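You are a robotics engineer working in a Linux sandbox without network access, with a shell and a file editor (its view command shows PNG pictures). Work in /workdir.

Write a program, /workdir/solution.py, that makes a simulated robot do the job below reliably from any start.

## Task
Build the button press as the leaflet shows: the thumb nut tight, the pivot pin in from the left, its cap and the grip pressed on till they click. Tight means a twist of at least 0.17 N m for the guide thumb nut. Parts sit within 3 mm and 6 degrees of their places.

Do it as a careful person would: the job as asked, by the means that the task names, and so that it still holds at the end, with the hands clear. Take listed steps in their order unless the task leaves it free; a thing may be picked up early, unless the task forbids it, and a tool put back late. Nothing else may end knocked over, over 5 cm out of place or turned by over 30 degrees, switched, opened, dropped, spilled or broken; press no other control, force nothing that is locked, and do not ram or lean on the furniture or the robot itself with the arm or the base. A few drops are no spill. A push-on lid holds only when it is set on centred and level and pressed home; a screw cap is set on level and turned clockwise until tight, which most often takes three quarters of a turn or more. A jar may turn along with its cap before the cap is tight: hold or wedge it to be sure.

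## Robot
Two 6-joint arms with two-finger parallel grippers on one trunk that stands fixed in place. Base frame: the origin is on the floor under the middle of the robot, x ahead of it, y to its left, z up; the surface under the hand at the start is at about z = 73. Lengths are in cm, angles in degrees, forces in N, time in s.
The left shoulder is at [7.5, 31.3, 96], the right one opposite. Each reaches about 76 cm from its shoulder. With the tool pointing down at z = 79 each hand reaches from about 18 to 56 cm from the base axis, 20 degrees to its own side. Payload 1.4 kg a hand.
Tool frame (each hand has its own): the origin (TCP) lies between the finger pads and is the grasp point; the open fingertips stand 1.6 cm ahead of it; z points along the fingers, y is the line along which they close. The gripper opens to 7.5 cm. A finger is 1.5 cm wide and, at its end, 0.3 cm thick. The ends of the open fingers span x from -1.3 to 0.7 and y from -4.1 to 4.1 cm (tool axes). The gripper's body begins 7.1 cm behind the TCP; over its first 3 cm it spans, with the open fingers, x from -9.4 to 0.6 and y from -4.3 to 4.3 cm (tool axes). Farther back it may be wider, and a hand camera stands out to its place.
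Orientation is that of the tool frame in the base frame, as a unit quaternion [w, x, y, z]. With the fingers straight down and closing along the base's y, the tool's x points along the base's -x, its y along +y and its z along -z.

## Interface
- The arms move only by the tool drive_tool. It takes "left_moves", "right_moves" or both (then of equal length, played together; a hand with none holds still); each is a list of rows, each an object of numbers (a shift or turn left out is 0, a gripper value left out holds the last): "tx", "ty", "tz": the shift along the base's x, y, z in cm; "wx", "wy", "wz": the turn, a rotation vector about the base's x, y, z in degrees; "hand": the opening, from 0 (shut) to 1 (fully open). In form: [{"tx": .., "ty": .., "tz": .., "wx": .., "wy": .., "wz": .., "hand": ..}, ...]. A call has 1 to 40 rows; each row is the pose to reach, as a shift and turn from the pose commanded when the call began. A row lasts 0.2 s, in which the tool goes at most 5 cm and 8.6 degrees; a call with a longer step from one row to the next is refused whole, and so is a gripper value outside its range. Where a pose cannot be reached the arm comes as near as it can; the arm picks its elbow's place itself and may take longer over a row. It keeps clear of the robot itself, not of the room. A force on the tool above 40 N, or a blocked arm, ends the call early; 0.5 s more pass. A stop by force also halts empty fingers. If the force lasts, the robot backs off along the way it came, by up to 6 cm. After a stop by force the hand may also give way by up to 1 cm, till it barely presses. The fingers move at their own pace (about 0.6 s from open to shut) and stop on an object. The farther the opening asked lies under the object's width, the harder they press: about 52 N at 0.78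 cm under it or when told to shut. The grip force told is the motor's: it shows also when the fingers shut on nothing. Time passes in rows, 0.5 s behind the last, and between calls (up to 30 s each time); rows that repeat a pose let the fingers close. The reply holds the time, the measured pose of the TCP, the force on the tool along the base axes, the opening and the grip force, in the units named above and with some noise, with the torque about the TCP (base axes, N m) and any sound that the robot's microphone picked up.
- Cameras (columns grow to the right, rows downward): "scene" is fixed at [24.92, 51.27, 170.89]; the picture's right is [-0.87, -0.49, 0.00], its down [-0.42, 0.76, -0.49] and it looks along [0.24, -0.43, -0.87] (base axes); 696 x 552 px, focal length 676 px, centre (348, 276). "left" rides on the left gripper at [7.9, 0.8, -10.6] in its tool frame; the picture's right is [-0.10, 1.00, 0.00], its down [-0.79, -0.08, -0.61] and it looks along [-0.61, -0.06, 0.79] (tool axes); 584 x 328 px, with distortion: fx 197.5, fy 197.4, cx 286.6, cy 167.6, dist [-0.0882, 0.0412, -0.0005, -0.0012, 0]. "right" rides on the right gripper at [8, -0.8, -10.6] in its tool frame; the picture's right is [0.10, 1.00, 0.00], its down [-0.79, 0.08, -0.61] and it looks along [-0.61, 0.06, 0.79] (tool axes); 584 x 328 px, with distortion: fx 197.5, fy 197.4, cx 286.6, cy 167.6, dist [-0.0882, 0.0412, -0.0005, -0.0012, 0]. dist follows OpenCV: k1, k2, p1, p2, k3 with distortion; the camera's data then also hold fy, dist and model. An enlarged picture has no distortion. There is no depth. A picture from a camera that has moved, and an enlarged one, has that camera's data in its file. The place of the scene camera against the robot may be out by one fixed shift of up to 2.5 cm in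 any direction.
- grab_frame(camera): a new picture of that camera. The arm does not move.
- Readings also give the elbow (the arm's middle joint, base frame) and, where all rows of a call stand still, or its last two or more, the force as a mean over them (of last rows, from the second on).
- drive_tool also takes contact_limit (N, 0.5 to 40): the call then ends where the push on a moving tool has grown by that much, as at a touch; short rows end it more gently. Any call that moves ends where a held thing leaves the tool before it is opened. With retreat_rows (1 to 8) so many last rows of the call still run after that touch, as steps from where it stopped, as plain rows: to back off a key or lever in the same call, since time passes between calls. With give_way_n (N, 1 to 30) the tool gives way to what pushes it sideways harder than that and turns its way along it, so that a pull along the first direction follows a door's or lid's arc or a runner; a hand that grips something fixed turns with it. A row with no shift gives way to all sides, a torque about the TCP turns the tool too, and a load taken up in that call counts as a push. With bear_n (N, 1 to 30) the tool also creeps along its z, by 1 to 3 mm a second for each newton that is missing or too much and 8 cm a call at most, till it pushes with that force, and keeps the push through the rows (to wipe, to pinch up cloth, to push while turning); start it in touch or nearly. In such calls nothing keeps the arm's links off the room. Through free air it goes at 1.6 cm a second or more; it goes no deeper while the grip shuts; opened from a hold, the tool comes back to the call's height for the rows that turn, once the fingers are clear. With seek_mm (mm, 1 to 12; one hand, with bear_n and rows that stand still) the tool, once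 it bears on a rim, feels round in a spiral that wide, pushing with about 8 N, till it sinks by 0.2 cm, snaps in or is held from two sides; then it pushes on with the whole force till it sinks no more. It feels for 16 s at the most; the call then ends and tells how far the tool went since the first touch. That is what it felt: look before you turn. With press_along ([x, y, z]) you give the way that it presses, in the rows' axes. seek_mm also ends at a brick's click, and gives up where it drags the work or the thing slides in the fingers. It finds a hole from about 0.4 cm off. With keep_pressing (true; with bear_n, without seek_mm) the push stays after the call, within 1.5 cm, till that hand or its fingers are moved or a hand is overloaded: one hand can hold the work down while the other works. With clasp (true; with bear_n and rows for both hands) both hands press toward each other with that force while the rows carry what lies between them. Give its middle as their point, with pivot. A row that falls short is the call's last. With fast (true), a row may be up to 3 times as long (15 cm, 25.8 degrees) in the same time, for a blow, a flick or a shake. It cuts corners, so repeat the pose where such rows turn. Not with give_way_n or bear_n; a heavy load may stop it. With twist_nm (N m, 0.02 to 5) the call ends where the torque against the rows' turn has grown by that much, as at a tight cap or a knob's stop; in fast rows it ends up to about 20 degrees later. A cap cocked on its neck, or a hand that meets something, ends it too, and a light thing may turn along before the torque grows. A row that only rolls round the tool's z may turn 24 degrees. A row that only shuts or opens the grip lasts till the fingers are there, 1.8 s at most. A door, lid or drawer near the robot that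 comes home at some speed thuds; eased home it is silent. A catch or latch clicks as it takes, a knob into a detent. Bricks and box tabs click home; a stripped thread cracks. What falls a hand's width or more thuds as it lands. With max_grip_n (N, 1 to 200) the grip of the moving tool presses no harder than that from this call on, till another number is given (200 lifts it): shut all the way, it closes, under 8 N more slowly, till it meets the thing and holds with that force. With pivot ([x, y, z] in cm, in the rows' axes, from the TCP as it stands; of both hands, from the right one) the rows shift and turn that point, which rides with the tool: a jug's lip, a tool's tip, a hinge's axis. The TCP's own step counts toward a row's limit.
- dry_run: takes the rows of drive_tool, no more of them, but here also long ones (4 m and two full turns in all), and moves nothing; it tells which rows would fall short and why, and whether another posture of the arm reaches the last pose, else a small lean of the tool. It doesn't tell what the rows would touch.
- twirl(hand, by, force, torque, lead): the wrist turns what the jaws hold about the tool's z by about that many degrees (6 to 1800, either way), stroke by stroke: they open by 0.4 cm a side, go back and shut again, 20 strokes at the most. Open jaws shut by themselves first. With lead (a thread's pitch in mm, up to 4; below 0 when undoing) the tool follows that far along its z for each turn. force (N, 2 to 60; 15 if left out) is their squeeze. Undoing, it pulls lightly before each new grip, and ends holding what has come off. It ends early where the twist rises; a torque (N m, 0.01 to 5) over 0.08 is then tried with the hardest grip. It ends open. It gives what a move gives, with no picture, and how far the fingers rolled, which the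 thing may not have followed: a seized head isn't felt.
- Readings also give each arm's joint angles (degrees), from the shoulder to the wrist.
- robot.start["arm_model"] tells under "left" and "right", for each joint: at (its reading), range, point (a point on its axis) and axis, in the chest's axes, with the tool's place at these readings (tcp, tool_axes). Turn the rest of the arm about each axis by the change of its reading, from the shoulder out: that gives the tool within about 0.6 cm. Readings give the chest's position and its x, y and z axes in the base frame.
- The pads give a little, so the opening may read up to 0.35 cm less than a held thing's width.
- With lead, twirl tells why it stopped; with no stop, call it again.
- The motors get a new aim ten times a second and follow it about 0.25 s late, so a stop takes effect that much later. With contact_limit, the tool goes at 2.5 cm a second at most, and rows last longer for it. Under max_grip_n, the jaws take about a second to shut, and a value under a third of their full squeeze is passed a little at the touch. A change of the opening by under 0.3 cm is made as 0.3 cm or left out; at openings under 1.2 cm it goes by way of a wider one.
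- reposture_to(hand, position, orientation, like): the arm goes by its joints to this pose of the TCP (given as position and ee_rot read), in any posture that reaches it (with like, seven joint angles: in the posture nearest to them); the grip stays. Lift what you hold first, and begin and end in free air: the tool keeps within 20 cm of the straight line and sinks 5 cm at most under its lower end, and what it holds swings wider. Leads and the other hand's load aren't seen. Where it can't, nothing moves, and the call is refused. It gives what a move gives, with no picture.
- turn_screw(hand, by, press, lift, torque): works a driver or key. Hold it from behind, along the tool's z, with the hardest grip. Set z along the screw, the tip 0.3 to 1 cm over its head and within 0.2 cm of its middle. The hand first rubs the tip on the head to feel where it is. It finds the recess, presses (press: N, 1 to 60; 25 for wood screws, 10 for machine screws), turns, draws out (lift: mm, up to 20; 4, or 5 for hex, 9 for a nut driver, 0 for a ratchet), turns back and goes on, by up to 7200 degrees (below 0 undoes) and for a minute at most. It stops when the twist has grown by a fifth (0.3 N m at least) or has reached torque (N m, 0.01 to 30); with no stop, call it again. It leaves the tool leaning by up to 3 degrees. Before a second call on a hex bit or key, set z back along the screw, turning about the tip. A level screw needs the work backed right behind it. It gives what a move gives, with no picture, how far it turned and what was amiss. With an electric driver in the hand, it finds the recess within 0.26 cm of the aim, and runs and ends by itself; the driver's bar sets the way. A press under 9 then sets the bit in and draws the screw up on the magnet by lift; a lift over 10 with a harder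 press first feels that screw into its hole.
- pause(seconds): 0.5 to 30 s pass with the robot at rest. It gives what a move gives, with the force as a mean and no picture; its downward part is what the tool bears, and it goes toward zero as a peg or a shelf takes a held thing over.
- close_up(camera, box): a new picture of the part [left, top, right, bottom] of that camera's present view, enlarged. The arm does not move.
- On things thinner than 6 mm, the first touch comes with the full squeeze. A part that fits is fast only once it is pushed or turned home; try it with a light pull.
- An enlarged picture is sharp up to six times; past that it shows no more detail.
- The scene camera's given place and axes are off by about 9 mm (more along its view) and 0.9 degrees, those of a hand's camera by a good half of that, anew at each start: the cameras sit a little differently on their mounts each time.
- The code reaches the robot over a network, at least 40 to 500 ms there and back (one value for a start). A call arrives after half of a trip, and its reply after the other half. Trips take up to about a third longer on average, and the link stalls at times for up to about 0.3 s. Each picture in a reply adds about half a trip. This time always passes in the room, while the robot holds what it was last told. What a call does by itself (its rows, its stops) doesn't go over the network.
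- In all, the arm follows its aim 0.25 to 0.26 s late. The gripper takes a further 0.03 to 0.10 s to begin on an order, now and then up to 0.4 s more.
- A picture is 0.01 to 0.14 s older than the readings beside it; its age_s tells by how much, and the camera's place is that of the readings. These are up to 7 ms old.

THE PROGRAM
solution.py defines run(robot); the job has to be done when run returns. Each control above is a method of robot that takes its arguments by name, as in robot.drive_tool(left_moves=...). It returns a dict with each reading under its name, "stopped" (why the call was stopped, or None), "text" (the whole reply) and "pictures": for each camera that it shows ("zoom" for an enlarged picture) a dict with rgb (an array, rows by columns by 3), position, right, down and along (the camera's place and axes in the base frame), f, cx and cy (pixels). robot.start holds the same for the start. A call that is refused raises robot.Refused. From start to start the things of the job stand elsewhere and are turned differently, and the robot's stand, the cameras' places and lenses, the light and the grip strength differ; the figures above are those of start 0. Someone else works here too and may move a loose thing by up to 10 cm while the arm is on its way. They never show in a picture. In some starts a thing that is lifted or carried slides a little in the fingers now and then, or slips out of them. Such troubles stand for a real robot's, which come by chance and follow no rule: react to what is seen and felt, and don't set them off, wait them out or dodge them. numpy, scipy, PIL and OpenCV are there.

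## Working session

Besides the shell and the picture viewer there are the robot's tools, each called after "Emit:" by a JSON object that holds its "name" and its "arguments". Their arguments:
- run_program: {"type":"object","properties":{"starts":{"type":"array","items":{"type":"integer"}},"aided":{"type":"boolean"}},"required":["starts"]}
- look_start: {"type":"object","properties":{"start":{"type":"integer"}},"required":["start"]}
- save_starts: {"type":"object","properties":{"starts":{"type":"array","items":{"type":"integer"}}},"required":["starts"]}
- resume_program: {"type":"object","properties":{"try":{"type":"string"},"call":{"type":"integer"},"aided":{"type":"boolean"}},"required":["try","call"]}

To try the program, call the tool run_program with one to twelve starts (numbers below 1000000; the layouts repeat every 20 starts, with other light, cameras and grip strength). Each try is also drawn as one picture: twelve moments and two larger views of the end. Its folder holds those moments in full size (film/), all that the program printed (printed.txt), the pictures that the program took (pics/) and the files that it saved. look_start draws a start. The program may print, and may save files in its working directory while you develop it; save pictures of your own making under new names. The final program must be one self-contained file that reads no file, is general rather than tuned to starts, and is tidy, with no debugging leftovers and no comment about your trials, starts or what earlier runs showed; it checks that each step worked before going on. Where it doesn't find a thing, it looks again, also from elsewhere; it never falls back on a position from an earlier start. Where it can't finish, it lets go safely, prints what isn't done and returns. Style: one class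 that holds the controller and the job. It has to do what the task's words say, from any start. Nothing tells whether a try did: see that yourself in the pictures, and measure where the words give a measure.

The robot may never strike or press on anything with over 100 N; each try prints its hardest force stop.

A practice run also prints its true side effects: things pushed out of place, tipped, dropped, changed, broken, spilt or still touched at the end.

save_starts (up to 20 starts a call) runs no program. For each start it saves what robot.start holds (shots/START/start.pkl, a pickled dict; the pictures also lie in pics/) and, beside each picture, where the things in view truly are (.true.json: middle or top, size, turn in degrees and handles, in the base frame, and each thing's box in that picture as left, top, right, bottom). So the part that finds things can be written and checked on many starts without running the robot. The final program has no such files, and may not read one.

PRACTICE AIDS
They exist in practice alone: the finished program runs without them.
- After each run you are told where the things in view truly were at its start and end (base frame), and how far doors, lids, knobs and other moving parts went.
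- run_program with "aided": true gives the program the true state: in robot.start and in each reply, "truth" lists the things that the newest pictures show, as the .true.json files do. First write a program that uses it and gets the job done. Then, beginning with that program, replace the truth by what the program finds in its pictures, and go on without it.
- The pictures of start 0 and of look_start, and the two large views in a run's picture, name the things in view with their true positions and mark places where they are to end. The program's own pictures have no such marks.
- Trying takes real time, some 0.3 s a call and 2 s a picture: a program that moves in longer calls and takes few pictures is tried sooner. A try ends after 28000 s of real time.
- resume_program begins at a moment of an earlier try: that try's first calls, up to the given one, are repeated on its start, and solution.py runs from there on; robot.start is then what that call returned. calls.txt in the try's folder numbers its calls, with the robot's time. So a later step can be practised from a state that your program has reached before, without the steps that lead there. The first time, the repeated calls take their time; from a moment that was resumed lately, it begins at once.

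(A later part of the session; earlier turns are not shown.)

```bash
cd /workdir; cat src/f_parts.py
```

```text
    # ------------------------------------------------------------ planning grasps

    def costs(self, hand, name, T, grasps, seating, slack=0.):
        """For each grasp: the cost of taking the part at T or of leaving it there; infinite where it can't be done."""
        part = PARTS[name]
        if seating:
            rises = [T @ shift(0, 0, RELEASE.get(name, 0.)), T @ shift(0, 0, part.depth + .5)]
        else:
            rises = [T, shift(0, 0, LIFT.get(name, 1.5)) @ T]
        tools = np.array([rises[0] @ grasps, rises[1] @ grasps, rises[0] @ grasps @ shift(0, 0, -2 if seating else -4)])
        q, spare = self.reach(hand, tools)
        spare = spare.min(0) + 3 * slack
        cost = np.where(spare > (3 if seating else 5), 2 * np.clip(1 - spare / 16, 0, 1) ** 2 + np.abs(q[0, ..., 4]) / 300, np.inf)
        if not seating and not slack:
            cost[np.abs(tools[0, ..., 2, 1]) > .1] = np.inf
        boxes = self.obstacles(hand, [name, 'arm'])
        for stage, gap in enumerate(part.width + np.array([1, 0, 1] if seating else [2, 0, 2])):
            left = np.isfinite(cost)
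            if left.any():
                share = self.room(hand, q[stage][left], gap, boxes)[0]
                cost[left] += np.where(share > -slack, 1.5 * (1 - np.minimum(share, 1)) ** 2, np.inf)
        left = np.isfinite(cost)
        mark = apply(rises[1], .3 * Z) if seating else apply(T, middle_of(name))
        eyes = (tools[1 if seating else 2][left] @ self.mount(hand))[:, :3, 3]
        crossing = SIDE[hand] * (T[1, 3] - apply(tools[0][left], -WRIST_TO_TOOL)[:, 1])
        cost[left] += hidden(eyes, mark, moved(self.frame(), FRAME_SHAPE)['solids']) + seating * np.clip(crossing / 20, 0, 1)
        return cost + self.dislike(hand, tools[0])

    def dislike(self, hand, tools):
        """How much tool poses are like those in which this hand has failed at the present step."""
        return sum(np.clip(3 * (tools[..., :3, :3] * T[:3, :3]).sum((-1, -2)) - 7.5, 0, 1)
                   * (np.linalg.norm(tools[..., :3, 3] - T[:3, 3], axis=-1) < 8) for T in self.failed[hand])

    def options(self, hand, name, T, seating=False, kinds=slice(None)):
        """The least cost of each kind of grasp at T, and the grasp that has it."""
        grasps = GRASPS[name][kinds]
        cost = self.costs(hand, name, T, grasps, seating)
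        best = np.arange(len(grasps)), cost.argmin(1)
        return cost[best], grasps[best]

    @staticmethod
    def liking(name):
        """What each kind of grasp costs by itself; the grip must not hide the rod from the hand's own camera."""
        tilts = np.repeat(TILTS, len(GRASPS[name]) // len(TILTS))
        if name == 'grip':
            return np.clip((48 - np.abs(tilts - 37)) / 5, 0, 6)
        return np.abs(tilts - TILT.get(name, 25)) / 60

    def seating_costs(self, hand, name):
        return self.options(hand, name, self.frame() @ PARTS[name].seat, True)[0] + self.liking(name)

    def spots(self, name, rests, keep_off=()):
        """Free places on the table where a part may be set down in these ways, as its poses, and the room around them."""
        grid = np.array([(x, y, self.level()) for x in range(33, 62, 3) for y in range(-58, 41, 3)], float)
        boxes = self.obstacles('left', [name, 'arm'])[1:] + list(keep_off)
        rests = [pose(turn(2, heading(self.frame()[:3, 0]) + a)) @ rest for rest in rests
                 for a in ([0] if is_round(name, rest) else REST_TURNS.get(name, range(0, 360, 45)))]
        places = np.array([shift(grid) @ rest for rest in rests]).reshape(-1, 4, 4)
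        points = apply(places, corners_of(PARTS[name].boxes))
        free = np.minimum(distance(points, boxes).min(1), 1 + points[..., 0].min(1) - TABLE_FRONT)
        return places[free > 3.5], free[free > 3.5]

    def plan(self, name, hands=SIDE, detour=DETOUR, keep_off=None):
        """The first leg of the best way to a part's seat: hand, grasp, and a place to set it down on the way or None.

        With keep_off, the part is only to be moved to a handy place outside those boxes."""
        takes = {hand: self.options(hand, name, self.loose[name]) for hand in SIDE}
        seats = {hand: self.seating_costs(hand, name) if keep_off is None else self.liking(name) for hand in hands}
        plans = [((takes[hand][0] + seat).min(), hand, takes[hand][1][(takes[hand][0] + seat).argmin()], None)
                 for hand, seat in seats.items() if keep_off is None] + [(np.inf,)]
        least = detour + min(cost.min() for cost, _ in takes.values()) + min(seat.min() for seat in seats.values())
        for rests in (RESTS[name][:1], RESTS[name]):
            places, free = self.spots(name, rests, keep_off or ())
            ranks = self.reach_hints(name, places, takes, seats) - free / 9 + self.random.random(len(free))
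            for tried, place in enumerate(places[np.argsort(ranks)][:40]):
                if min(plan[0] for plan in plans) < least + .7 + .1 * tried:
                    break
                onward = min(self.leg(hand, name, place, seat)[0] for hand, seat in seats.items())
                for hand, (take, grasps) in takes.items() if np.isfinite(onward) else ():
                    cost, kind, grasp = self.leg(hand, name, place, take)
                    plans.append((detour + cost + onward, hand, grasps[kind], place @ grasp @ inverse(grasps[kind])))
            best = min(plans, key=lambda plan: plan[0])
            if np.isfinite(best[0]):
                return best[1:]
        if keep_off is None:
            return self.plan(name, SIDE, 0, ())
        if name in self.faint:
            self.refute(name)
        raise Trouble(f'there is no way to take the {name}')

    def leg(self, hand, name, place, other_end):
        """The best grasp at a place on the table, given what each kind of grasp costs at the leg's other end."""
        kinds = np.argsort(other_end)[:10]
        kinds = kinds[np.isfinite(other_end[kinds])]
        if not len(kinds):
            return np.inf, 0, np.eye(4)
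        cost, grasps = self.options(hand, name, place, False, kinds)
        best = (cost + other_end[kinds]).argmin()
        return cost[best] + other_end[kinds[best]], kinds[best], grasps[best]

    def reach_hints(self, name, places, takes, seats):
        """A quick guess, by reach alone, of what a detour by each place costs."""
        total = 0
        for ends in ({hand: take[0] for hand, take in takes.items()}, seats):
            hints = []
            for hand, cost in ends.items():
                kinds = np.argsort(cost)[:6]
                tools = places[:, None, None] @ GRASPS[name][kinds, ::2]
                spare = np.where(np.abs(tools[..., 2, 1]) < .2, self.reach(hand, tools)[1], -99).max(2)
                hints.append((np.minimum(cost[kinds], 50) + np.clip(2 - spare / 10, 0, 9) ** 2).min(1))
            total = total + np.min(hints, 0)
        return total

    # ------------------------------------------------------------ taking a part

    def see_loose(self, name, T, view, reach, rises=(0,)):
        """A loose part's pose as a view shows it within reach of T, or None."""
        middle, upright, view = middle_of(name), is_round(name, T), self.covered(view, name)
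        guesses = [shift(0, 0, rise) @ swung(T, middle, a) for a in ((0,) if upright or reach < 1 else (0, -8, 8)) for rise in rises]
        match = search(PARTS[name].shape, guesses, view, reach, level_trust(T, 1, .01 if upright else 8), middle, True, tries=3 + len(guesses))
        return match.pose if self.worth(name, match, view) > .33 else None

    def see_held(self, hand, camera=None):
        """Corrects the estimates from a view of the held part; tells whether it is seen, or None if it is out of sight."""
        name, camera = self.held[hand][0], camera or hand
        part, T = PARTS[name], self.load(hand)
        ends = apply(T, [(0, 0, 0), np.array(part.hold) + Z])
        view = self.covered(self.look(camera, ends.mean(0), 1.8 + np.linalg.norm(ends[1] - ends[0]) / 2), name)
        shown = len(outline(part.shape, T, view))
        if shown < 35:
            return None
        pinch, closing, best = apply(T, np.array(part.hold) + .7 * Z), self.tool(hand)[:3, 1], None
        for turns, cm, degrees, enough in (([0], .2, 2.5, .3), ([0, -7, 7, -15, 15, -25, 25], .5, 4, .4)):
            trust = np.linalg.inv(self.slip(hand, cm, degrees) + np.diag([.1, .1, .1, .3, .3, .3]) ** 2)
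            guesses = pose(rotation(np.outer(turns, closing)), pinch) @ shift(-pinch) @ T
            match = search(part.shape, guesses, view, 2.5 * cm, trust, part.hold, tries=3 + len(turns))
            if match.count > .6 * shown and match.score > max(enough, best.score + .08 if best else 0):
                best = match
            if match.score > .42:
                break
        for _ in range(2 if best else 0):
            if self.learn_part(view, best, lambda state: self.load(hand, state)):
                return True
            if best.score < .42:
                break
            self.unsettle_load(hand, .5, 10)
        return False

    def clear_of(self, hand, q):
        """Parks the other arm if it is near that posture of this one."""
        if self.room(hand, q, FULL_GAP, self.arm_boxes(OTHER[hand]))[1] < 3.5:
            self.park(OTHER[hand])

    def take(self, hand, name, grasp):
        """Takes a loose part; returns False if it is not where it was thought to be."""
        part, place = PARTS[name], self.loose[name]
        gap = part.width + 2
        q = self.reach(hand, place @ grasp @ shift(0, 0, -4))[0]
        self.clear_of(hand, q)
        self.travel(hand, q, gap)
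        for back, reach, rises in ((1.8, 2., (0, -.5, .5)), (0, .6, (0,))):
            view = self.look(hand, apply(place, middle_of(name)), 1.5 + back / 2 + size_of(name) / 2)
            seen = self.see_loose(name, place, view, reach, rises)
            if seen is None and back and self.shows(view, name):
                self.forget(name)
                return False
            place = place if seen is None else seen
            self.loose[name] = levelled(self.loose[name], place)
            T = place @ grasp
            if self.reach(hand, T)[1] < 0:
                return False
            self.slide(hand, T @ shift(0, 0, -back), 1.)
            self.settle(hand, T @ shift(0, 0, -back), (0, 0, 1), within=.25 if back else .12, tries=3)
        self.set_gap(hand, 0, max_grip_n=SQUEEZE.get(name, 200))
        if not -.45 < self.gap[hand] - (part.height if abs(grasp[2, 1]) > .7 else part.width) < .25:
            self.set_gap(hand, gap)
            return False
        del self.loose[name]
        self.note_load(hand, name, place)
        self.slide(hand, shift(0, 0, LIFT.get(name, 1.5) + .5) @ self.tool(hand), .6, free=False)
        self.check_load(hand)
        self.see_held(hand)
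        return True

    def fitting(self, hand, T, seating):
        """The pose T, turned about the part's axis so that it suits the present grasp; None if no turn does."""
        name = self.held[hand][0]
        spins = pose(turn(2, np.arange(-180, 180, 5.) if PARTS[name].spins is None else [0]))
        cost = self.costs(hand, name, T, spins @ inverse(self.in_hand(hand)), seating, .7)
        return T @ spins[cost.argmin()] if np.isfinite(cost.min()) else None

    def carry(self, hand, T):
        """Takes the held part to a pose in free air."""
        q = self.reach(hand, T @ inverse(self.in_hand(hand)))[0]
        self.clear_of(hand, q)
        self.travel(hand, q)
        self.check_load(hand)
        self.unsettle_load(hand, .06, .7)

    def let_go(self, hand):
        """Takes the load off the arm and opens the fingers; returns where the part is left."""
        name = self.held[hand][0]
        T = self.load(hand)
        self.follow(hand, self.joints(hand)[None], free=False)
        self.set_gap(hand, PARTS[name].width + 1.2)
        del self.held[hand]
        return T

    def set_down(self, hand, place=None, keep_off=()):
        """Sets the held part down at a place on the table, or else at the nearest free one."""
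        name = self.held[hand][0]
        places = self.spots(name, RESTS[name], keep_off)[0]
        near = self.place_of(name) if place is None else place
        laid_out = np.abs(places[:, 2, 2] - RESTS[name][0][2, 2]) < .1
        places = places[np.argsort(np.linalg.norm(places[:, :3, 3] - near[:3, 3], axis=1) - 25 * laid_out)][:300]
        fits = (self.fitting(hand, T, False) for T in ([] if place is None else [place]) + list(places))
        place = next((T for T in fits if T is not None), None)
        if place is None:
            return self.lay_down(hand, tool_axes(np.arange(0, 360, 90), 0) @ self.in_hand(hand)[:3, :3])
        self.put_on_table(hand, place)

    def put_on_table(self, hand, place):
        name = self.held[hand][0]
        self.carry(hand, shift(0, 0, 1.5) @ place)
        self.see_held(hand)
        tools = shift(np.outer([1.1, .7, .4, .1, -.1, -.3, -.3, -.3], Z)) @ place @ inverse(self.in_hand(hand))
        self.push(hand, tools, (0, 0, 0), np.outer([0, 0, 0, .5, 1, 1.5, 2, 2], -Z))
        self.loose[name] = levelled(place, self.let_go(hand))
        self.faint.discard(name)
        self.slide(hand, self.tool(hand) @ shift(0, 0, -3), .8)

    def lay_down(self, hand, turns):
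        """Lets the held part settle on a free place from one of these attitudes, in which it will not stay."""
        name, grasp = self.held[hand][0], inverse(self.in_hand(hand))
        points = np.r_[corners_of(PARTS[name].boxes), apply(grasp, hand_balls(hand, self.gap[hand])[:8, :3])]
        places, free = self.spots(name, [pose(R, -(points @ R[2]).min() * Z) for R in turns])
        q, spare = self.reach(hand, places @ grasp)
        worth = np.minimum(spare, 15) + free - np.abs(q[:, 4]) / 20
        best = np.argsort(-worth)[:min(400, (spare > 3).sum())]
        shares = self.room(hand, q[best], self.gap[hand], self.obstacles(hand, ['arm']))[0] if len(best) else []
        if np.max(shares, initial=-9) < -1:
            raise Trouble(f'there is no place to set the {name} down')
        self.put_on_table(hand, places[best[np.argmax(worth[best] + 30 * np.minimum(shares, 1))]])
        self.forget(name)

    def tip_lever(self):
        """The lever lies on its side: it is leant on one edge so far that it settles upright."""
        costs = {hand: self.costs(hand, 'lever', self.loose['lever'], CROSS_GRASPS, False) for hand in SIDE}
        hand = min(SIDE, key=lambda hand: costs[hand].min())
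        if not np.isfinite(costs[hand].min()):
            raise Trouble('there is no way to take the lever')
        if self.take(hand, 'lever', CROSS_GRASPS[costs[hand].argmin()]):
            self.lay_down(hand, turn(1, np.sign(self.in_hand(hand)[2, 0]) * np.array([30, 150])))

    def fetch(self, name, hands=SIDE):
        """Gets a part into a hand that can seat it; returns the hand and the seat, turned to suit the grasp."""
        if name in self.seated:
            return self.retake(name, hands)
        detour = DETOUR
        for _ in range(7):
            if name not in self.loose:
                self.survey()
            if name == 'lever' and abs(self.loose[name][2, 0]) > .7:
                self.tip_lever()
                continue
            hand, grasp, place = self.plan(name, hands, detour)
            if not self.take(hand, name, grasp):
                self.failed[hand].append(self.tool(hand))
                self.survey()
                continue
            seat = self.fitting(hand, self.frame() @ PARTS[name].seat, True) if place is None else None
            if seat is not None:
                return hand, inverse(self.frame()) @ seat
            self.set_down(hand, place)
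            detour *= 2
        raise Trouble(f'the {name} could not be taken')

    def retake(self, name, hands):
        """Draws a part that is amiss at its seat out again; returns the hand and the seat."""
        part, plans = PARTS[name], []
        for hand in hands:
            cost, grasps = self.options(hand, name, self.place_of(name), True)
            cost += self.liking(name)
            plans.append((cost.min(), hand, self.seated[name] @ grasps[cost.argmin()]))
        cost, hand, grasp = min(plans, key=lambda plan: plan[0])
        if not np.isfinite(cost):
            raise Trouble(f'there is no way to take the {name} again')
        self.go_over(hand, grasp, part.width + 1.4, 2.5)
        self.close_on(hand, grasp, part.width, SQUEEZE.get(name, 200))
        self.note_load(hand, name, self.frame() @ self.seated.pop(name))
        self.withdraw(hand)
        return hand, part.seat

    # ------------------------------------------------------------ bringing a part to its seat

    def over_seat(self, hand, seat, height):
        """The tool pose that has the held part that high over a seat (given in the frame's axes)."""
        return self.work() @ seat @ shift(0, 0, height) @ inverse(self.in_hand(hand))

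    def off_seat(self, hand, seat):
        """The held part's shift and turn from a seat, in the seat's axes."""
        return between(self.work() @ seat, self.load(hand))

    def sight(self, hand, seat, height):
        """Looks at the frame, the held part and the part in focus with each hand's camera that has them in view.

        Tells whether all that should be seen was seen."""
        self.check_load(hand)
        point = apply(self.work() @ seat, (0, 0, height))
        radius = 7 + 5 * (self.held[hand][0] == 'lever') + max(distance(point, boxes_at(self.frame(), FRAME_BOXES)) - 2, 0)
        frames, parts, bases = [], [], []
        for camera in (hand, OTHER[hand]):
            ray = apply(inverse(self.camera(camera)), point)
            if camera == hand or np.abs(ray[:2]).max() < .8 * ray[2] < 30:
                frames.append(self.look_at_frame(camera, point, radius))
                if frames[-1] or camera == hand:
                    parts.append(self.see_held(hand, camera))
                if frames[-1] and self.focus:
                    bases.append(self.see_focus(camera, point, 4.5))
        if not any(frames):
            raise Lost('the frame is not where it was')
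        return all(any(seen) or False not in seen for seen in (parts, bases))

    def approach(self, hand, seat, height):
        """Carries the held part over its seat and has the other hand watch."""
        self.carry(hand, self.work() @ seat @ shift(0, 0, height + 1))
        self.watch_seat(hand, seat, height)

    def watch_seat(self, hand, seat, height, anew=False):
        rises = [.2, .6, 1.1, .8 + PARTS[self.held[hand][0]].hold[2] / 2] + [-1] * bool(self.focus)
        marks = apply(self.work() @ seat, np.outer(np.add(height, rises), Z))
        self.watch(hand, marks[1], marks, anew)

    def align(self, hand, seat, height, within):
        """Brings the held part over a seat by sight."""
        name, misses = self.held[hand][0], 0
        for look in range(5):
            before = self.off_seat(hand, seat)
            if not self.sight(hand, seat, height):
                misses += 1
                if misses > 2 or self.gripping(OTHER[hand]):
                    raise Trouble(f'the {name} or its place is not seen')
                self.watch_seat(hand, seat, height, True)
                continue
            off, T = self.off_seat(hand, seat), self.over_seat(hand, seat, height)
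            if self.reach(hand, T)[1] < -1:
                raise Trouble(f'the {hand} hand cannot reach the place of the {name}')
            far = np.linalg.norm(off[:3] - height * Z) > .5 or np.linalg.norm(off[3:]) > 3
            if far:
                self.slide(hand, T, .5)
            self.settle(hand, T, self.in_hand(hand)[:3, 3], (self.work() @ seat)[:3, 2], within)
            if np.linalg.norm(off[:3] - before[:3]) < .25 and (look or not far):
                return

    def stroke(self, hand, seat, keys):
        """Traces keys from a seat with the held part, which may touch something; returns how far off the seat it ends."""
        self.trace(hand, self.work() @ seat, self.in_hand(hand), keys)
        self.check_load(hand)
        self.unsettle_load(hand, .04, .7)
        self.unsettle_focus(.5)
        return self.off_seat(hand, seat)

    def leanings(self, hand, seat, height):
        """Directions across the seat in which there is room to lean the held part, the surest first."""
        name = self.held[hand][0]
        ahead = heading(inverse(self.in_hand(hand))[:3, 2])
        ways = turn(2, ahead + np.array([90, -90, 180, 135, -135, 0]))[..., 0]
        leans = np.c_[0 * ways + height * Z, np.cross(Z, ways) * ENTRY[name][1]]
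        q, spare = self.reach(hand, nudge(self.work() @ seat, leans) @ inverse(self.in_hand(hand)))
        share = np.minimum(self.room(hand, q, self.gap[hand], self.obstacles(hand))[0], spare / 4)
        return ways[np.argsort(-np.minimum(share, .3), kind='stable')[:max(2, (share > 0).sum())]]

    def lean_in(self, hand, seat, mouth, way):
        """Leaning, the held part dips into its seat's mouth, is pushed against the wall and comes upright."""
        back, lean = ENTRY[self.held[hand][0]]
        self.stroke(hand, seat, [np.r_[rows, (mouth + height) * Z - way * back * behind, np.cross(Z, way) * lean * share, way * push - press * Z]
                                 for rows, behind, height, share, push, press in [
                                     (3, 1, .5, 1, 0, 0), (4, 1, 0, 1, 0, 3), (1, 1, 0, 1, 0, 4), (4, 0, -.1, 1, 1.8, 4),
                                     (1, 0, -.1, 1, 1.8, 4), (6, 0, -.1, -.2, 1, 4), (2, 0, -.2, 0, 0, 3)]])

    def rock(self, hand, seat, newtons=4., twist=0.):
        """Wobbles the held part about its leading end while it is pushed along its seat's axis."""
        height = self.off_seat(hand, seat)[2] - .1
        keys = [np.r_[1, 0, 0, height, 2.5 * np.cos(a), 2.5 * np.sin(a), twist * np.sin(a / 2), 0, 0, -newtons]
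                for a in np.arange(12) * np.pi / 3]
        return self.stroke(hand, seat, keys + [np.r_[2, 0, 0, height, 0, 0, 0, 0, 0, -newtons]])

    def enter(self, hand, seat, mouth, tries=9):
        """Feels the held part into its seat's mouth: straight at first, and leaning if that fails."""
        name = self.held[hand][0]
        deep = mouth - ENTERED.get(name, .4)
        for attempt in range(tries):
            self.align(hand, seat, mouth + .3, .06)
            if attempt and attempt % 2 == 0:
                ways = self.leanings(hand, seat, mouth)
                self.lean_in(hand, seat, mouth, ways[(attempt // 2 - 1) % len(ways)])
            else:
                aim, axis = seat @ shift(self.random.normal(size=3) * [.1, .1, 0] * (attempt > 1)), (self.work() @ seat)[:3, 2]
                self.correct(hand, self.over_seat(hand, aim, mouth - .15), self.in_hand(hand)[:3, 3], axis, force=-axis)
            off = self.off_seat(hand, seat)
            for least in (-.2, .1, .2):
                if deep < off[2] < mouth - least and np.hypot(*off[:2]) < .6:
                    off = self.rock(hand, seat, twist=3 * (name == 'guide'))
            if off[2] <= deep and np.hypot(*off[:2]) < .45:
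                return
            self.slide(hand, self.over_seat(hand, seat @ shift(off[:3] * [1, 1, 0]), mouth + .7), .4, free=False)
            if attempt % 3 == 2 and not self.gripping(OTHER[hand]):
                self.watch_seat(hand, seat, mouth, True)
        raise Trouble(f'the {name} does not go in')

    def lower(self, hand, seat, height, tries=3, newtons=3., twist=0.):
        """Pushes the held part along its seat's axis by stages, rocking it where it sticks; tells whether it got to the height."""
        off, stuck = self.off_seat(hand, seat), 0
        while off[2] > height + .15 and stuck < tries:
            before, goal = off[2], max(height, off[2] - .9)
            off = self.stroke(hand, seat, [np.r_[rows, off[:2] * .5, goal, 0, 0, 0, 0, 0, -newtons] for rows in (3, 1)])
            if off[2] > max(goal + .15, before - .3):
                stuck += 1
                off = self.rock(hand, seat, newtons + stuck, twist) if stuck < tries else off
        return off[2] < height + .3

    # ------------------------------------------------------------ pressing a part home with both hands

    def strength(self, hand, q, way):
        """The force with which a hand can push that way before its aim leads it too far."""
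        lead = give(hand, q, PINCH, 30 * way)
        return 30 * MOST_LEAD / np.abs(lead).max() if self.spare_angle(hand, q + lead) > -1 else 0.

    def grasp_worth(self, hand, grasps, gap, without, way=None, enough=20):
        """For tool poses in the frame's axes: how well the hand gets there and pushes that way; 0 where it can't."""
        q, spare = self.reach(hand, np.array([self.frame() @ grasps @ shift(0, 0, -back) for back in (0, 2.5)]))
        able, worth = np.flatnonzero((spare.min(0) > 3) & (np.abs(q[0, :, 4]) < 72)), np.zeros(len(grasps))
        for i, room in zip(able, self.room(hand, q[:, able], gap, self.obstacles(hand, without))[0].min(0) if len(able) else ()):
            if room > -.1:
                force = enough if way is None else min(self.strength(hand, q[0, i], way), enough)
                worth[i] = force + 6 * min(room, 1) + min(spare[:, i].min(), 12) / 4 + self.random.random()
        return worth * .9 ** self.dislike(hand, self.frame() @ grasps)

    @staticmethod
    def best_of(worths, grasps):
        hand = max(worths, key=lambda hand: worths[hand].max())
        if worths[hand].max() < 12:
            raise Trouble('no hand can take hold of the press')
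        return hand, grasps[worths[hand].argmax()]

    def go_over(self, hand, grasp, gap, back, alone=True):
        """Brings a hand to back cm short of a tool pose in the frame's axes, and looks at the frame from there."""
        q = self.reach(hand, self.frame() @ grasp @ shift(0, 0, -back))[0]
        if alone:
            self.clear_of(hand, q)
        self.travel(hand, q, gap)
        if not self.look_at_frame(hand, apply(self.frame() @ grasp, PINCH), 10, .5):
            self.check_frame()

    def close_on(self, hand, grasp, width, squeeze=200):
        self.slide(hand, self.frame() @ grasp, .7)
        self.settle(hand, self.frame() @ grasp, PINCH, within=.1)
        self.set_gap(hand, 0, max_grip_n=squeeze)
        if abs(self.gap[hand] - width) > .5:
            raise Trouble(f'the {hand} hand did not get hold')

    def brace(self, hand, name, way, enough):
        """Closes a hand on a seated part, in a posture from which it can push that way."""
        part = PARTS[name]
        grasps = part.seat @ GRASPS[name].reshape(-1, 4, 4)
        grasp = self.best_of({hand: self.grasp_worth(hand, grasps, part.width + 1.2, [name], way, enough)}, grasps)[1]
        self.go_over(hand, grasp, part.width + 1.4, 2.5, False)
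        self.close_on(hand, grasp, part.width)

    def press(self, hand, way, helper, counter, share, levels):
        """One hand pushes ever harder, and the other with a share of that the counter way, till it snaps."""
        starts = {arm: self.tool(arm) for arm in SIDE}
        most = self.strength(helper, self.joints(helper), counter)
        for level in levels:
            forces = level * np.array([.2, .45, .7, .9, 1, 1, 1, .75, .5, .25, 0, 0])
            holds = np.clip(share(np.maximum(forces, np.roll(forces, -1) * (forces > 0))), 0, most)
            self.drive({hand: self.pushing(hand, starts[hand], PINCH, np.outer(forces, way)),
                        helper: self.pushing(helper, starts[helper], PINCH, np.outer(holds, counter))})
            if self.snapped() or max(np.linalg.norm((self.tool(arm) - starts[arm])[:3, 3]) for arm in SIDE) > 2.5:
                break

    def snapped(self):
        return 'snap' in self.heard or 'click' in self.heard
```

```bash
cd /workdir; cat src/d_core.py | head -330
```

```text
# ---------------------------------------------------------------- the controller and the job

# What the pictures teach, in blocks of six numbers: each arm's joint offsets, backlash, passing play,
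# camera mount and the place of its load, then the places of the scene camera, the frame and the part in focus.
BLOCKS = {name: slice(6 * i, 6 * i + 6) for i, name in enumerate(
    [f'{hand} {kind}' for hand in SIDE for kind in ('joints', 'backlash', 'play', 'mount', 'load')] + ['scene', 'frame', 'focus'])}
PLAY = .13
LOOSE = trust_of(1.5, 1.5, 1.5, 4, 4, 4)


class PressBuilder:
    def __init__(self, robot):
        self.robot = robot
        self.state = np.zeros(6 * len(BLOCKS))
        arm = [1, 1, 1, 2.5, 2.5, 3] + [.1] * 6 + [PLAY] * 6 + [.4, .4, .4, .5, .5, .5] + [0] * 6
        self.spread = np.diag(np.array(arm * 2 + [1.5, 1.5, 2, 1, 1, 1] + [5, 5, .2, .1, .1, 10] + [0] * 6) ** 2)
        self.read, self.gap, self.grip, self.heard = {}, {}, {}, ''
        self.flank = {hand: np.zeros(6) for hand in SIDE}
        self.note(robot.start)
        self.aim = {hand: forward(hand, q) for hand, q in self.read.items()}
        self.lag = {hand: np.array([[-.45, -.9, -.6, -.5, -.55, -.3], [.45, .7, .5, .6, .55, .3]]) for hand in SIDE}
        self.lens = robot.start['pictures']
        self.mounts = {hand: inverse(self.aim[hand]) @ self.told_camera(self.lens[hand]) for hand in SIDE}
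        self.white = {name: np.median(lens['rgb'], (0, 1)) for name, lens in self.lens.items()}
        self.frame_anchor, self.front = None, 0.
        self.loose, self.last_seen = {}, {}
        self.seated, self.tried, self.fast, self.faint = {}, set(), set(), set()
        self.held, self.focus = {}, None
        self.fixtures, self.unsure, self.refuted = [], [], []
        self.failed = {hand: [] for hand in SIDE}
        self.random = np.random.default_rng(0)

    # ------------------------------------------------------------ readings and estimates

    def note(self, reply):
        """Takes in the readings of a reply."""
        self.heard += ''.join(line for line in reply.get('text', '').splitlines() if line.startswith('heard'))
        for hand in SIDE:
            if hand + '_position' in reply:
                R = Rotation.from_quat(np.roll(reply[hand + '_ee_rot'], -1)).as_matrix()
                self.note_pose(hand, pose(R, reply[hand + '_position']))
                self.gap[hand], self.grip[hand] = reply[hand + '_finger_gap'], reply[hand + '_gripper_force']
        return reply

    def note_pose(self, hand, T):
        q = joints_for(hand, T)[0]
        kept = np.exp(-np.maximum(np.abs(q - self.read.get(hand, q)) - .08, 0) / 3)
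        play = BLOCKS[hand + ' play']
        self.state[play] *= kept
        self.spread[play] *= kept[:, None]
        self.spread[:, play] *= kept
        self.spread[play, play] += np.diag(PLAY ** 2 * (1 - kept ** 2))
        self.read[hand] = q

    @staticmethod
    def told_camera(picture):
        axes = np.array([picture['right'], picture['down'], picture['along']]).T
        return pose(Rotation.from_matrix(axes).as_matrix(), picture['position'])

    def note_flanks(self, hand):
        """Works out on which side of its backlash each joint's torque holds it."""
        q = self.read[hand]
        lead = joints_for(hand, self.aim[hand])[0] - q - self.lag[hand].mean(0)
        torque = STIFFNESS * np.radians(lead + give(hand, q, (-3.8, 0, -10), 7.5 * Z)) + [0, 5, 4, 0, 0, 0]
        self.flank[hand] = np.tanh(torque / .25)

    def offsets(self, hand):
        return self.state[BLOCKS[hand + ' joints']]

    def joints(self, hand, state=None):
        """The true joint angles."""
        state = self.state if state is None else state
        offsets, backlash, play = (state[..., BLOCKS[f'{hand} {kind}']] for kind in ('joints', 'backlash', 'play'))
        return self.read[hand] + offsets + play - (.2 + backlash) * self.flank[hand]

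    def lead(self, hand):
        """By how much each joint's aim leads it."""
        return joints_for(hand, self.aim[hand])[0] + self.offsets(hand) - self.joints(hand)

    def tool(self, hand):
        return forward(hand, self.joints(hand))

    def mount(self, hand, state=None):
        return nudge(self.mounts[hand], (self.state if state is None else state)[..., BLOCKS[hand + ' mount']])

    def camera(self, name, state=None):
        state = self.state if state is None else state
        if name == 'scene':
            return nudge(self.told_camera(self.lens[name]), state[..., BLOCKS[name]])
        return forward(name, self.joints(name, state)) @ self.mount(name, state)

    def frame(self, state=None):
        return nudge(self.frame_anchor, (self.state if state is None else state)[..., BLOCKS['frame']])

    def level(self):
        """The table's height."""
        return TABLE if self.frame_anchor is None else self.frame()[2, 3]

    def unsettle_frame(self, cm, degrees, guess=None):
        """Allows for the frame having slid or turned on the table."""
        block = BLOCKS['frame']
        if guess is not None:
            slid = between(self.frame(), guess)
            self.frame_anchor = self.frame() @ pose(turn(2, slid[5]), [slid[0], slid[1], 0])
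            self.state[block] = 0
        self.spread[block, block] += np.diag([cm, cm, 0, 0, 0, degrees]) ** 2

    def work(self, state=None):
        """The frame's pose, shifted as far as the part in focus is off its seat."""
        state = self.state if state is None else state
        seat = PARTS[self.focus].seat if self.focus else np.eye(4)
        return nudge(self.frame(state) @ seat, state[..., BLOCKS['focus']]) @ inverse(seat)

    def focus_on(self, name):
        """Has the pictures correct the place of that seated part from now on, or of none."""
        self.focus, block = name, BLOCKS['focus']
        self.state[block] = self.spread[block] = self.spread[:, block] = 0
        if name:
            self.state[block] = between(PARTS[name].seat, self.seated[name])
            self.unsettle_focus(1)

    def unsettle_focus(self, share):
        if self.focus:
            self.spread[BLOCKS['focus'], BLOCKS['focus']] += np.diag(np.multiply(DRIFT[self.focus], share) ** 2)

    def learn(self, predict, seen, information, floor):
        """Kalman update from a pose seen by a camera; a pose that is too surprising is refused."""
        noise = np.linalg.inv(information + .01 * LOOSE) + floor
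        state, steps = self.state.copy(), .01 * np.r_[np.zeros((1, len(self.state))), np.eye(len(self.state))]
        for _ in range(3):
            errors = between(seen, predict(state + steps))
            J = (errors[1:] - errors[0]).T / .01
            surprise = J @ (state - self.state) - errors[0]
            weight = np.linalg.inv(J @ self.spread @ J.T + noise)
            gain = self.spread @ J.T @ weight
            state = self.state + gain @ surprise
        if surprise @ weight @ surprise > 45:
            return False
        rest = np.eye(len(state)) - gain @ J
        self.state, self.spread = state, rest @ self.spread @ rest.T + gain @ noise @ gain.T
        return True

    def learn_part(self, view, match, place):
        """Kalman update from the match of a small part; place tells its pose for a state."""
        measured = inverse(view['camera']) @ match.pose
        sight = inverse(measured)[:3, 3]
        floor = np.diag([.02, .02, .02, .3, .3, .3]) ** 2
        floor[:3, :3] += np.outer(sight, sight) * .013 ** 2
        floor[3:, 3:] += np.eye(3) - np.outer(unit(sight), unit(sight))
        return self.learn(lambda state: inverse(self.camera(view['name'], state)) @ place(state), measured, match.information, floor)

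    def load(self, hand, state=None):
        """The pose of the part in a hand."""
        state = self.state if state is None else state
        return nudge(self.camera(hand, state) @ self.held[hand][1], state[..., BLOCKS[hand + ' load']])

    def in_hand(self, hand):
        """The held part's pose in tool axes."""
        return inverse(self.tool(hand)) @ self.load(hand)

    def slip(self, hand, cm, degrees):
        """Covariance of a slip of the held part between the fingers."""
        pinch, lever = np.array(PARTS[self.held[hand][0]].hold) + .7 * Z, np.eye(6)
        lever[:3, 3:] = np.radians(np.cross(pinch, np.eye(3))).T
        J = lever @ np.kron(np.eye(2), self.in_hand(hand)[:3, :3].T) * [cm, .25 * cm, cm, .35 * degrees, degrees, .35 * degrees]
        return J @ J.T

    def unsettle_load(self, hand, cm, degrees):
        block = BLOCKS[hand + ' load']
        self.spread[block, block] += self.slip(hand, cm, degrees)

    def note_load(self, hand, name, T):
        """Starts the estimate of a part that the fingers have closed on at T."""
        block, P = BLOCKS[hand + ' load'], inverse(self.tool(hand)) @ T
        self.held[hand] = name, inverse(self.mount(hand)) @ shift(-apply(P, PARTS[name].hold + .55 * Z) * Y) @ P
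        self.state[block] = self.spread[block] = self.spread[:, block] = 0
        self.unsettle_load(hand, .2, 1.5)

    def place_of(self, name):
        """Where a part is now."""
        for hand, (held, _) in self.held.items():
            if held == name:
                return self.load(hand)
        return self.frame() @ self.seated[name] if name in self.seated else self.loose[name]

    # ------------------------------------------------------------ pictures

    def look(self, name, point=None, radius=0.):
        """A view of that camera, enlarged so that it shows about radius cm around the point."""
        lens = self.lens[name]
        size = np.array(lens['rgb'].shape[1::-1])
        middle = half = size / 2
        if point is not None:
            seen = apply(inverse(self.camera(name)), point)
            seen[2] = max(seen[2], 3.)
            ray = seen[:2] / seen[2]
            k1, k2 = lens.get('dist', (0, 0))[:2]
            squared = min(ray @ ray, 2.)
            half = size / 2 * np.clip(2 * lens['f'] * radius / seen[2] / size[1], 1 / 6, 1)
            middle = [lens['cx'], lens['cy']] + lens['f'] * ray * (1 + k1 * squared + k2 * squared ** 2)
            middle = np.clip(middle, half, size - half)
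        box = [int(round(edge)) for edge in np.r_[middle - half, middle + half]]
        picture = self.note(self.robot.close_up(camera=name, box=box))['pictures']['zoom']
        if name in SIDE:
            self.note_pose(name, self.told_camera(picture) @ inverse(self.mounts[name]))
        view = dict(make_view(picture, self.camera(name)), name=name)
        if point is None:
            table = WORK_AREA[in_view(view, WORK_AREA)]
            if len(table) > 100:
                self.white[name] = np.median(view['rgb'][tuple(project(view, table).astype(int).T[::-1])], 0)
        return dict(view, white=self.white[name])

    def cover(self, camera, without=()):
        """What may hide things from a camera."""
        hands = [] if 'arms' in without else SIDE
        shapes = [moved(self.tool(hand), finger_shape(self.gap[hand])) for hand in hands]
        shapes += [shadow_of(self.arm_boxes(hand)[1:]) for hand in hands if hand != camera]
        known = [*self.seated, *self.loose, *(name for name, _ in self.held.values())]
        shapes += [moved(self.place_of(name), PARTS[name].shape) for name in known if name not in without]
        if 'frame' not in without and self.frame_anchor is not None:
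            shapes.append(moved(self.frame(), FRAME_SHAPE))
        return join(*shapes)

    def covered(self, view, *without):
        return dict(view, camera=self.camera(view['name']), cover=self.cover(view['name'], without))

    def see_frame(self, view, reach=0.):
        """Corrects the estimates from the frame's edges in a view; reach is how far off they may be.

        Only a wide view, searched 2 cm or more, is believed when it says that the frame has moved."""
        name, T, view = view['name'], self.frame(), self.covered(view, 'frame')
        matches = [fit(FRAME_SHAPE, T, view, LOOSE, (7, 4, 2, 1)),
                   search(FRAME_SHAPE, [T], view, 1.2, trust_of(.5, .5, .5, .7, .7, .7), (0, 3, 14), cell=3, tries=2)]
        if reach or max(match.score for match in matches) < .4:
            eye = view['camera']
            rolled = [eye @ pose(turn(2, a)) @ inverse(eye) @ T for a in (0, -2.5, 2.5, -5, 5)]
            matches.append(search(FRAME_SHAPE, rolled, view, max(reach, 1.2), LOOSE, (0, 3, 14), cell=3, tries=5))
        match = max(matches, key=lambda match: match.score - .006 * np.linalg.norm(between(T, match.pose)[3:]))
        if match.score < .36 or match.count < 60:
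            return False
        measured = inverse(view['camera']) @ match.pose
        for _ in range(2):
            if self.learn(lambda state: inverse(self.camera(name, state)) @ self.frame(state), measured,
                          match.information, np.diag([.01, .01, .01, .03, .03, .03]) ** 2):
                return True
            if match.score < .45 or reach < 2:
                break
            self.unsettle_frame(.7, 3)
        return False

    def look_at_frame(self, hand, point, radius, reach=0.):
        """Sees the frame around a point with a hand's camera, in a wider view if need be."""
        return self.see_frame(self.look(hand, point, radius), reach) or self.see_frame(self.look(hand, point, 20), 2.)

    def see_focus(self, camera, point, radius, reach=.5):
        """Corrects the place of the part in focus; tells whether it is there, or None if the camera can't see its place."""
        name = self.focus
        part, view = PARTS[name], self.covered(self.look(camera, point, radius), name)
        guesses = self.work() @ part.seat @ pose(turn(2, [0, -1.5, 1.5, -3, 3] if name == 'lever' else [0]))
        if len(outline(part.shape, guesses[0], view)) < 40:
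            return None
        match = search(part.shape, guesses, view, reach, trust_of(*DRIFT[name]), part.hold, tries=4 + len(guesses))
        seen = match.score > .36 and match.count > 25 and self.learn_part(view, match, lambda state: self.work(state) @ part.seat)
        self.seated[name] = nudge(part.seat, self.state[BLOCKS['focus']])
        return seen

    def see_fingers(self, hand):
        """Corrects the hand camera's mount from a view of the fingers."""
        view = self.look(hand, apply(self.tool(hand), (0, 0, -.5)), 3.6)
        guesses = [shift(view['camera'][:3, 2] * depth) @ self.tool(hand) for depth in (0, -.6, .6)]
        match = search(finger_edges(self.gap[hand]), guesses, view, 1.2, trust_of(.5, .5, .5, .6, .6, .6), (0, 0, 0), cell=4)
        return match.score > .6 and self.learn(lambda state: inverse(self.mount(hand, state)), inverse(view['camera']) @ match.pose,
                                                match.information, np.diag([.03, .02, .03, .15, .15, .15]) ** 2)

    # ------------------------------------------------------------ free room

    def arm_boxes(self, hand, q=None):
        q = self.joints(hand) if q is None else q
        side, wide = SIDE[hand], self.gap[hand] / 2
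        boxes = [box_of((-2.5, .7), (-wide - .8, wide + .8), (-1.4, 1.6)), box_of((-6, .7), (-wide - 2, wide + 2), (-4, -1.4)),
                 box_of((-9.4, .7), (-max(4.3, wide + 3.3), max(4.3, wide + 3.3)), (-10.1, -4)), post(3.4, (-21, -10), -4.4),
                 box_of((7.3, 10.1), (.8 * side - 1.4, .8 * side + 1.4), (-13.1, -10.3)), box_of((-1, 8), (-1, 1), (-13, -11.8))]
        knots = arm_balls(hand, q)[[0, 5, 6, 11, 12, 13]]
        return boxes_at(forward(hand, q), boxes) + [bar(*link) for link in zip(knots, knots[1:], (4.5, 6, 5.3, 3.6, 3.6))]

    def obstacles(self, hand, without=()):
        """Boxes around all that this hand must not touch."""
        boxes = [box_of((0, 120), (-120, 120), (50, self.level())), *TRUNK, *self.fixtures]
        if 'frame' not in without and self.frame_anchor is not None:
            boxes += boxes_at(self.frame(), FRAME_BOXES)
        if 'arm' not in without:
            boxes += self.arm_boxes(OTHER[hand])
        for name in [*self.seated, *self.loose]:
            if name not in without:
                boxes += boxes_at(self.place_of(name), PARTS[name].boxes)
        return boxes

    def unknown(self):
        """The room that things not yet found may take."""
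        return [box_of((0, 120), (-120, 120), (50, self.level() + TALLEST))] if self.missing() else []

    def load_balls(self, hand):
        """Balls along the part that a hand holds."""
        if hand not in self.held:
            return np.zeros((0, 5))
        rows = []
        for box in boxes_at(self.in_hand(hand), PARTS[self.held[hand][0]].boxes):
            radius = box.half.min()
            spans = [np.linspace(radius - half, half - radius, 1 + int(2 * half / max(radius, 1)) * (half > radius)) for half in box.half]
            rows += [(*p, radius, .3) for p in apply(box.pose, np.stack(np.meshgrid(*spans), -1).reshape(-1, 3))]
        return np.array(rows)

    def room(self, hand, q, gap, boxes, loaded=False):
        """Spare room at joint angles: as a share of what is ample for close work, and in cm."""
        balls = hand_balls(hand, gap)
        camera = len(balls) - 1
        if loaded:
            balls = np.r_[balls, self.load_balls(hand)]
        links, points = arm_balls(hand, q), apply(forward(hand, q), balls[:, :3])
        spare = distance(np.concatenate([points, links[..., 3:, :]], -2), boxes) - np.r_[balls[:, 3], [LINK_RADIUS] * 11]
        share = (spare / np.r_[balls[:, 4], [1.5] * 11]).min(-1)
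        to_forearm = np.linalg.norm(links[..., 6:12, :] - points[..., camera, None, :], axis=-1).min(-1) - 6
        upper = links[..., 5:6, :] - links[..., :1, :]
        points = points - links[..., :1, :]
        points -= upper * np.clip((points * upper).sum(-1, keepdims=True) / UPPER_ARM ** 2, 0, 1)
        to_upper_arm = (np.linalg.norm(points, axis=-1) - balls[:, 3]).min(-1) - LINK_RADIUS
        return np.min([share, to_forearm, to_upper_arm / 1.5], 0), np.min([spare.min(-1), 7 * to_forearm, to_upper_arm], 0)

    def spare_angle(self, hand, q):
        q = q - self.offsets(hand)
```

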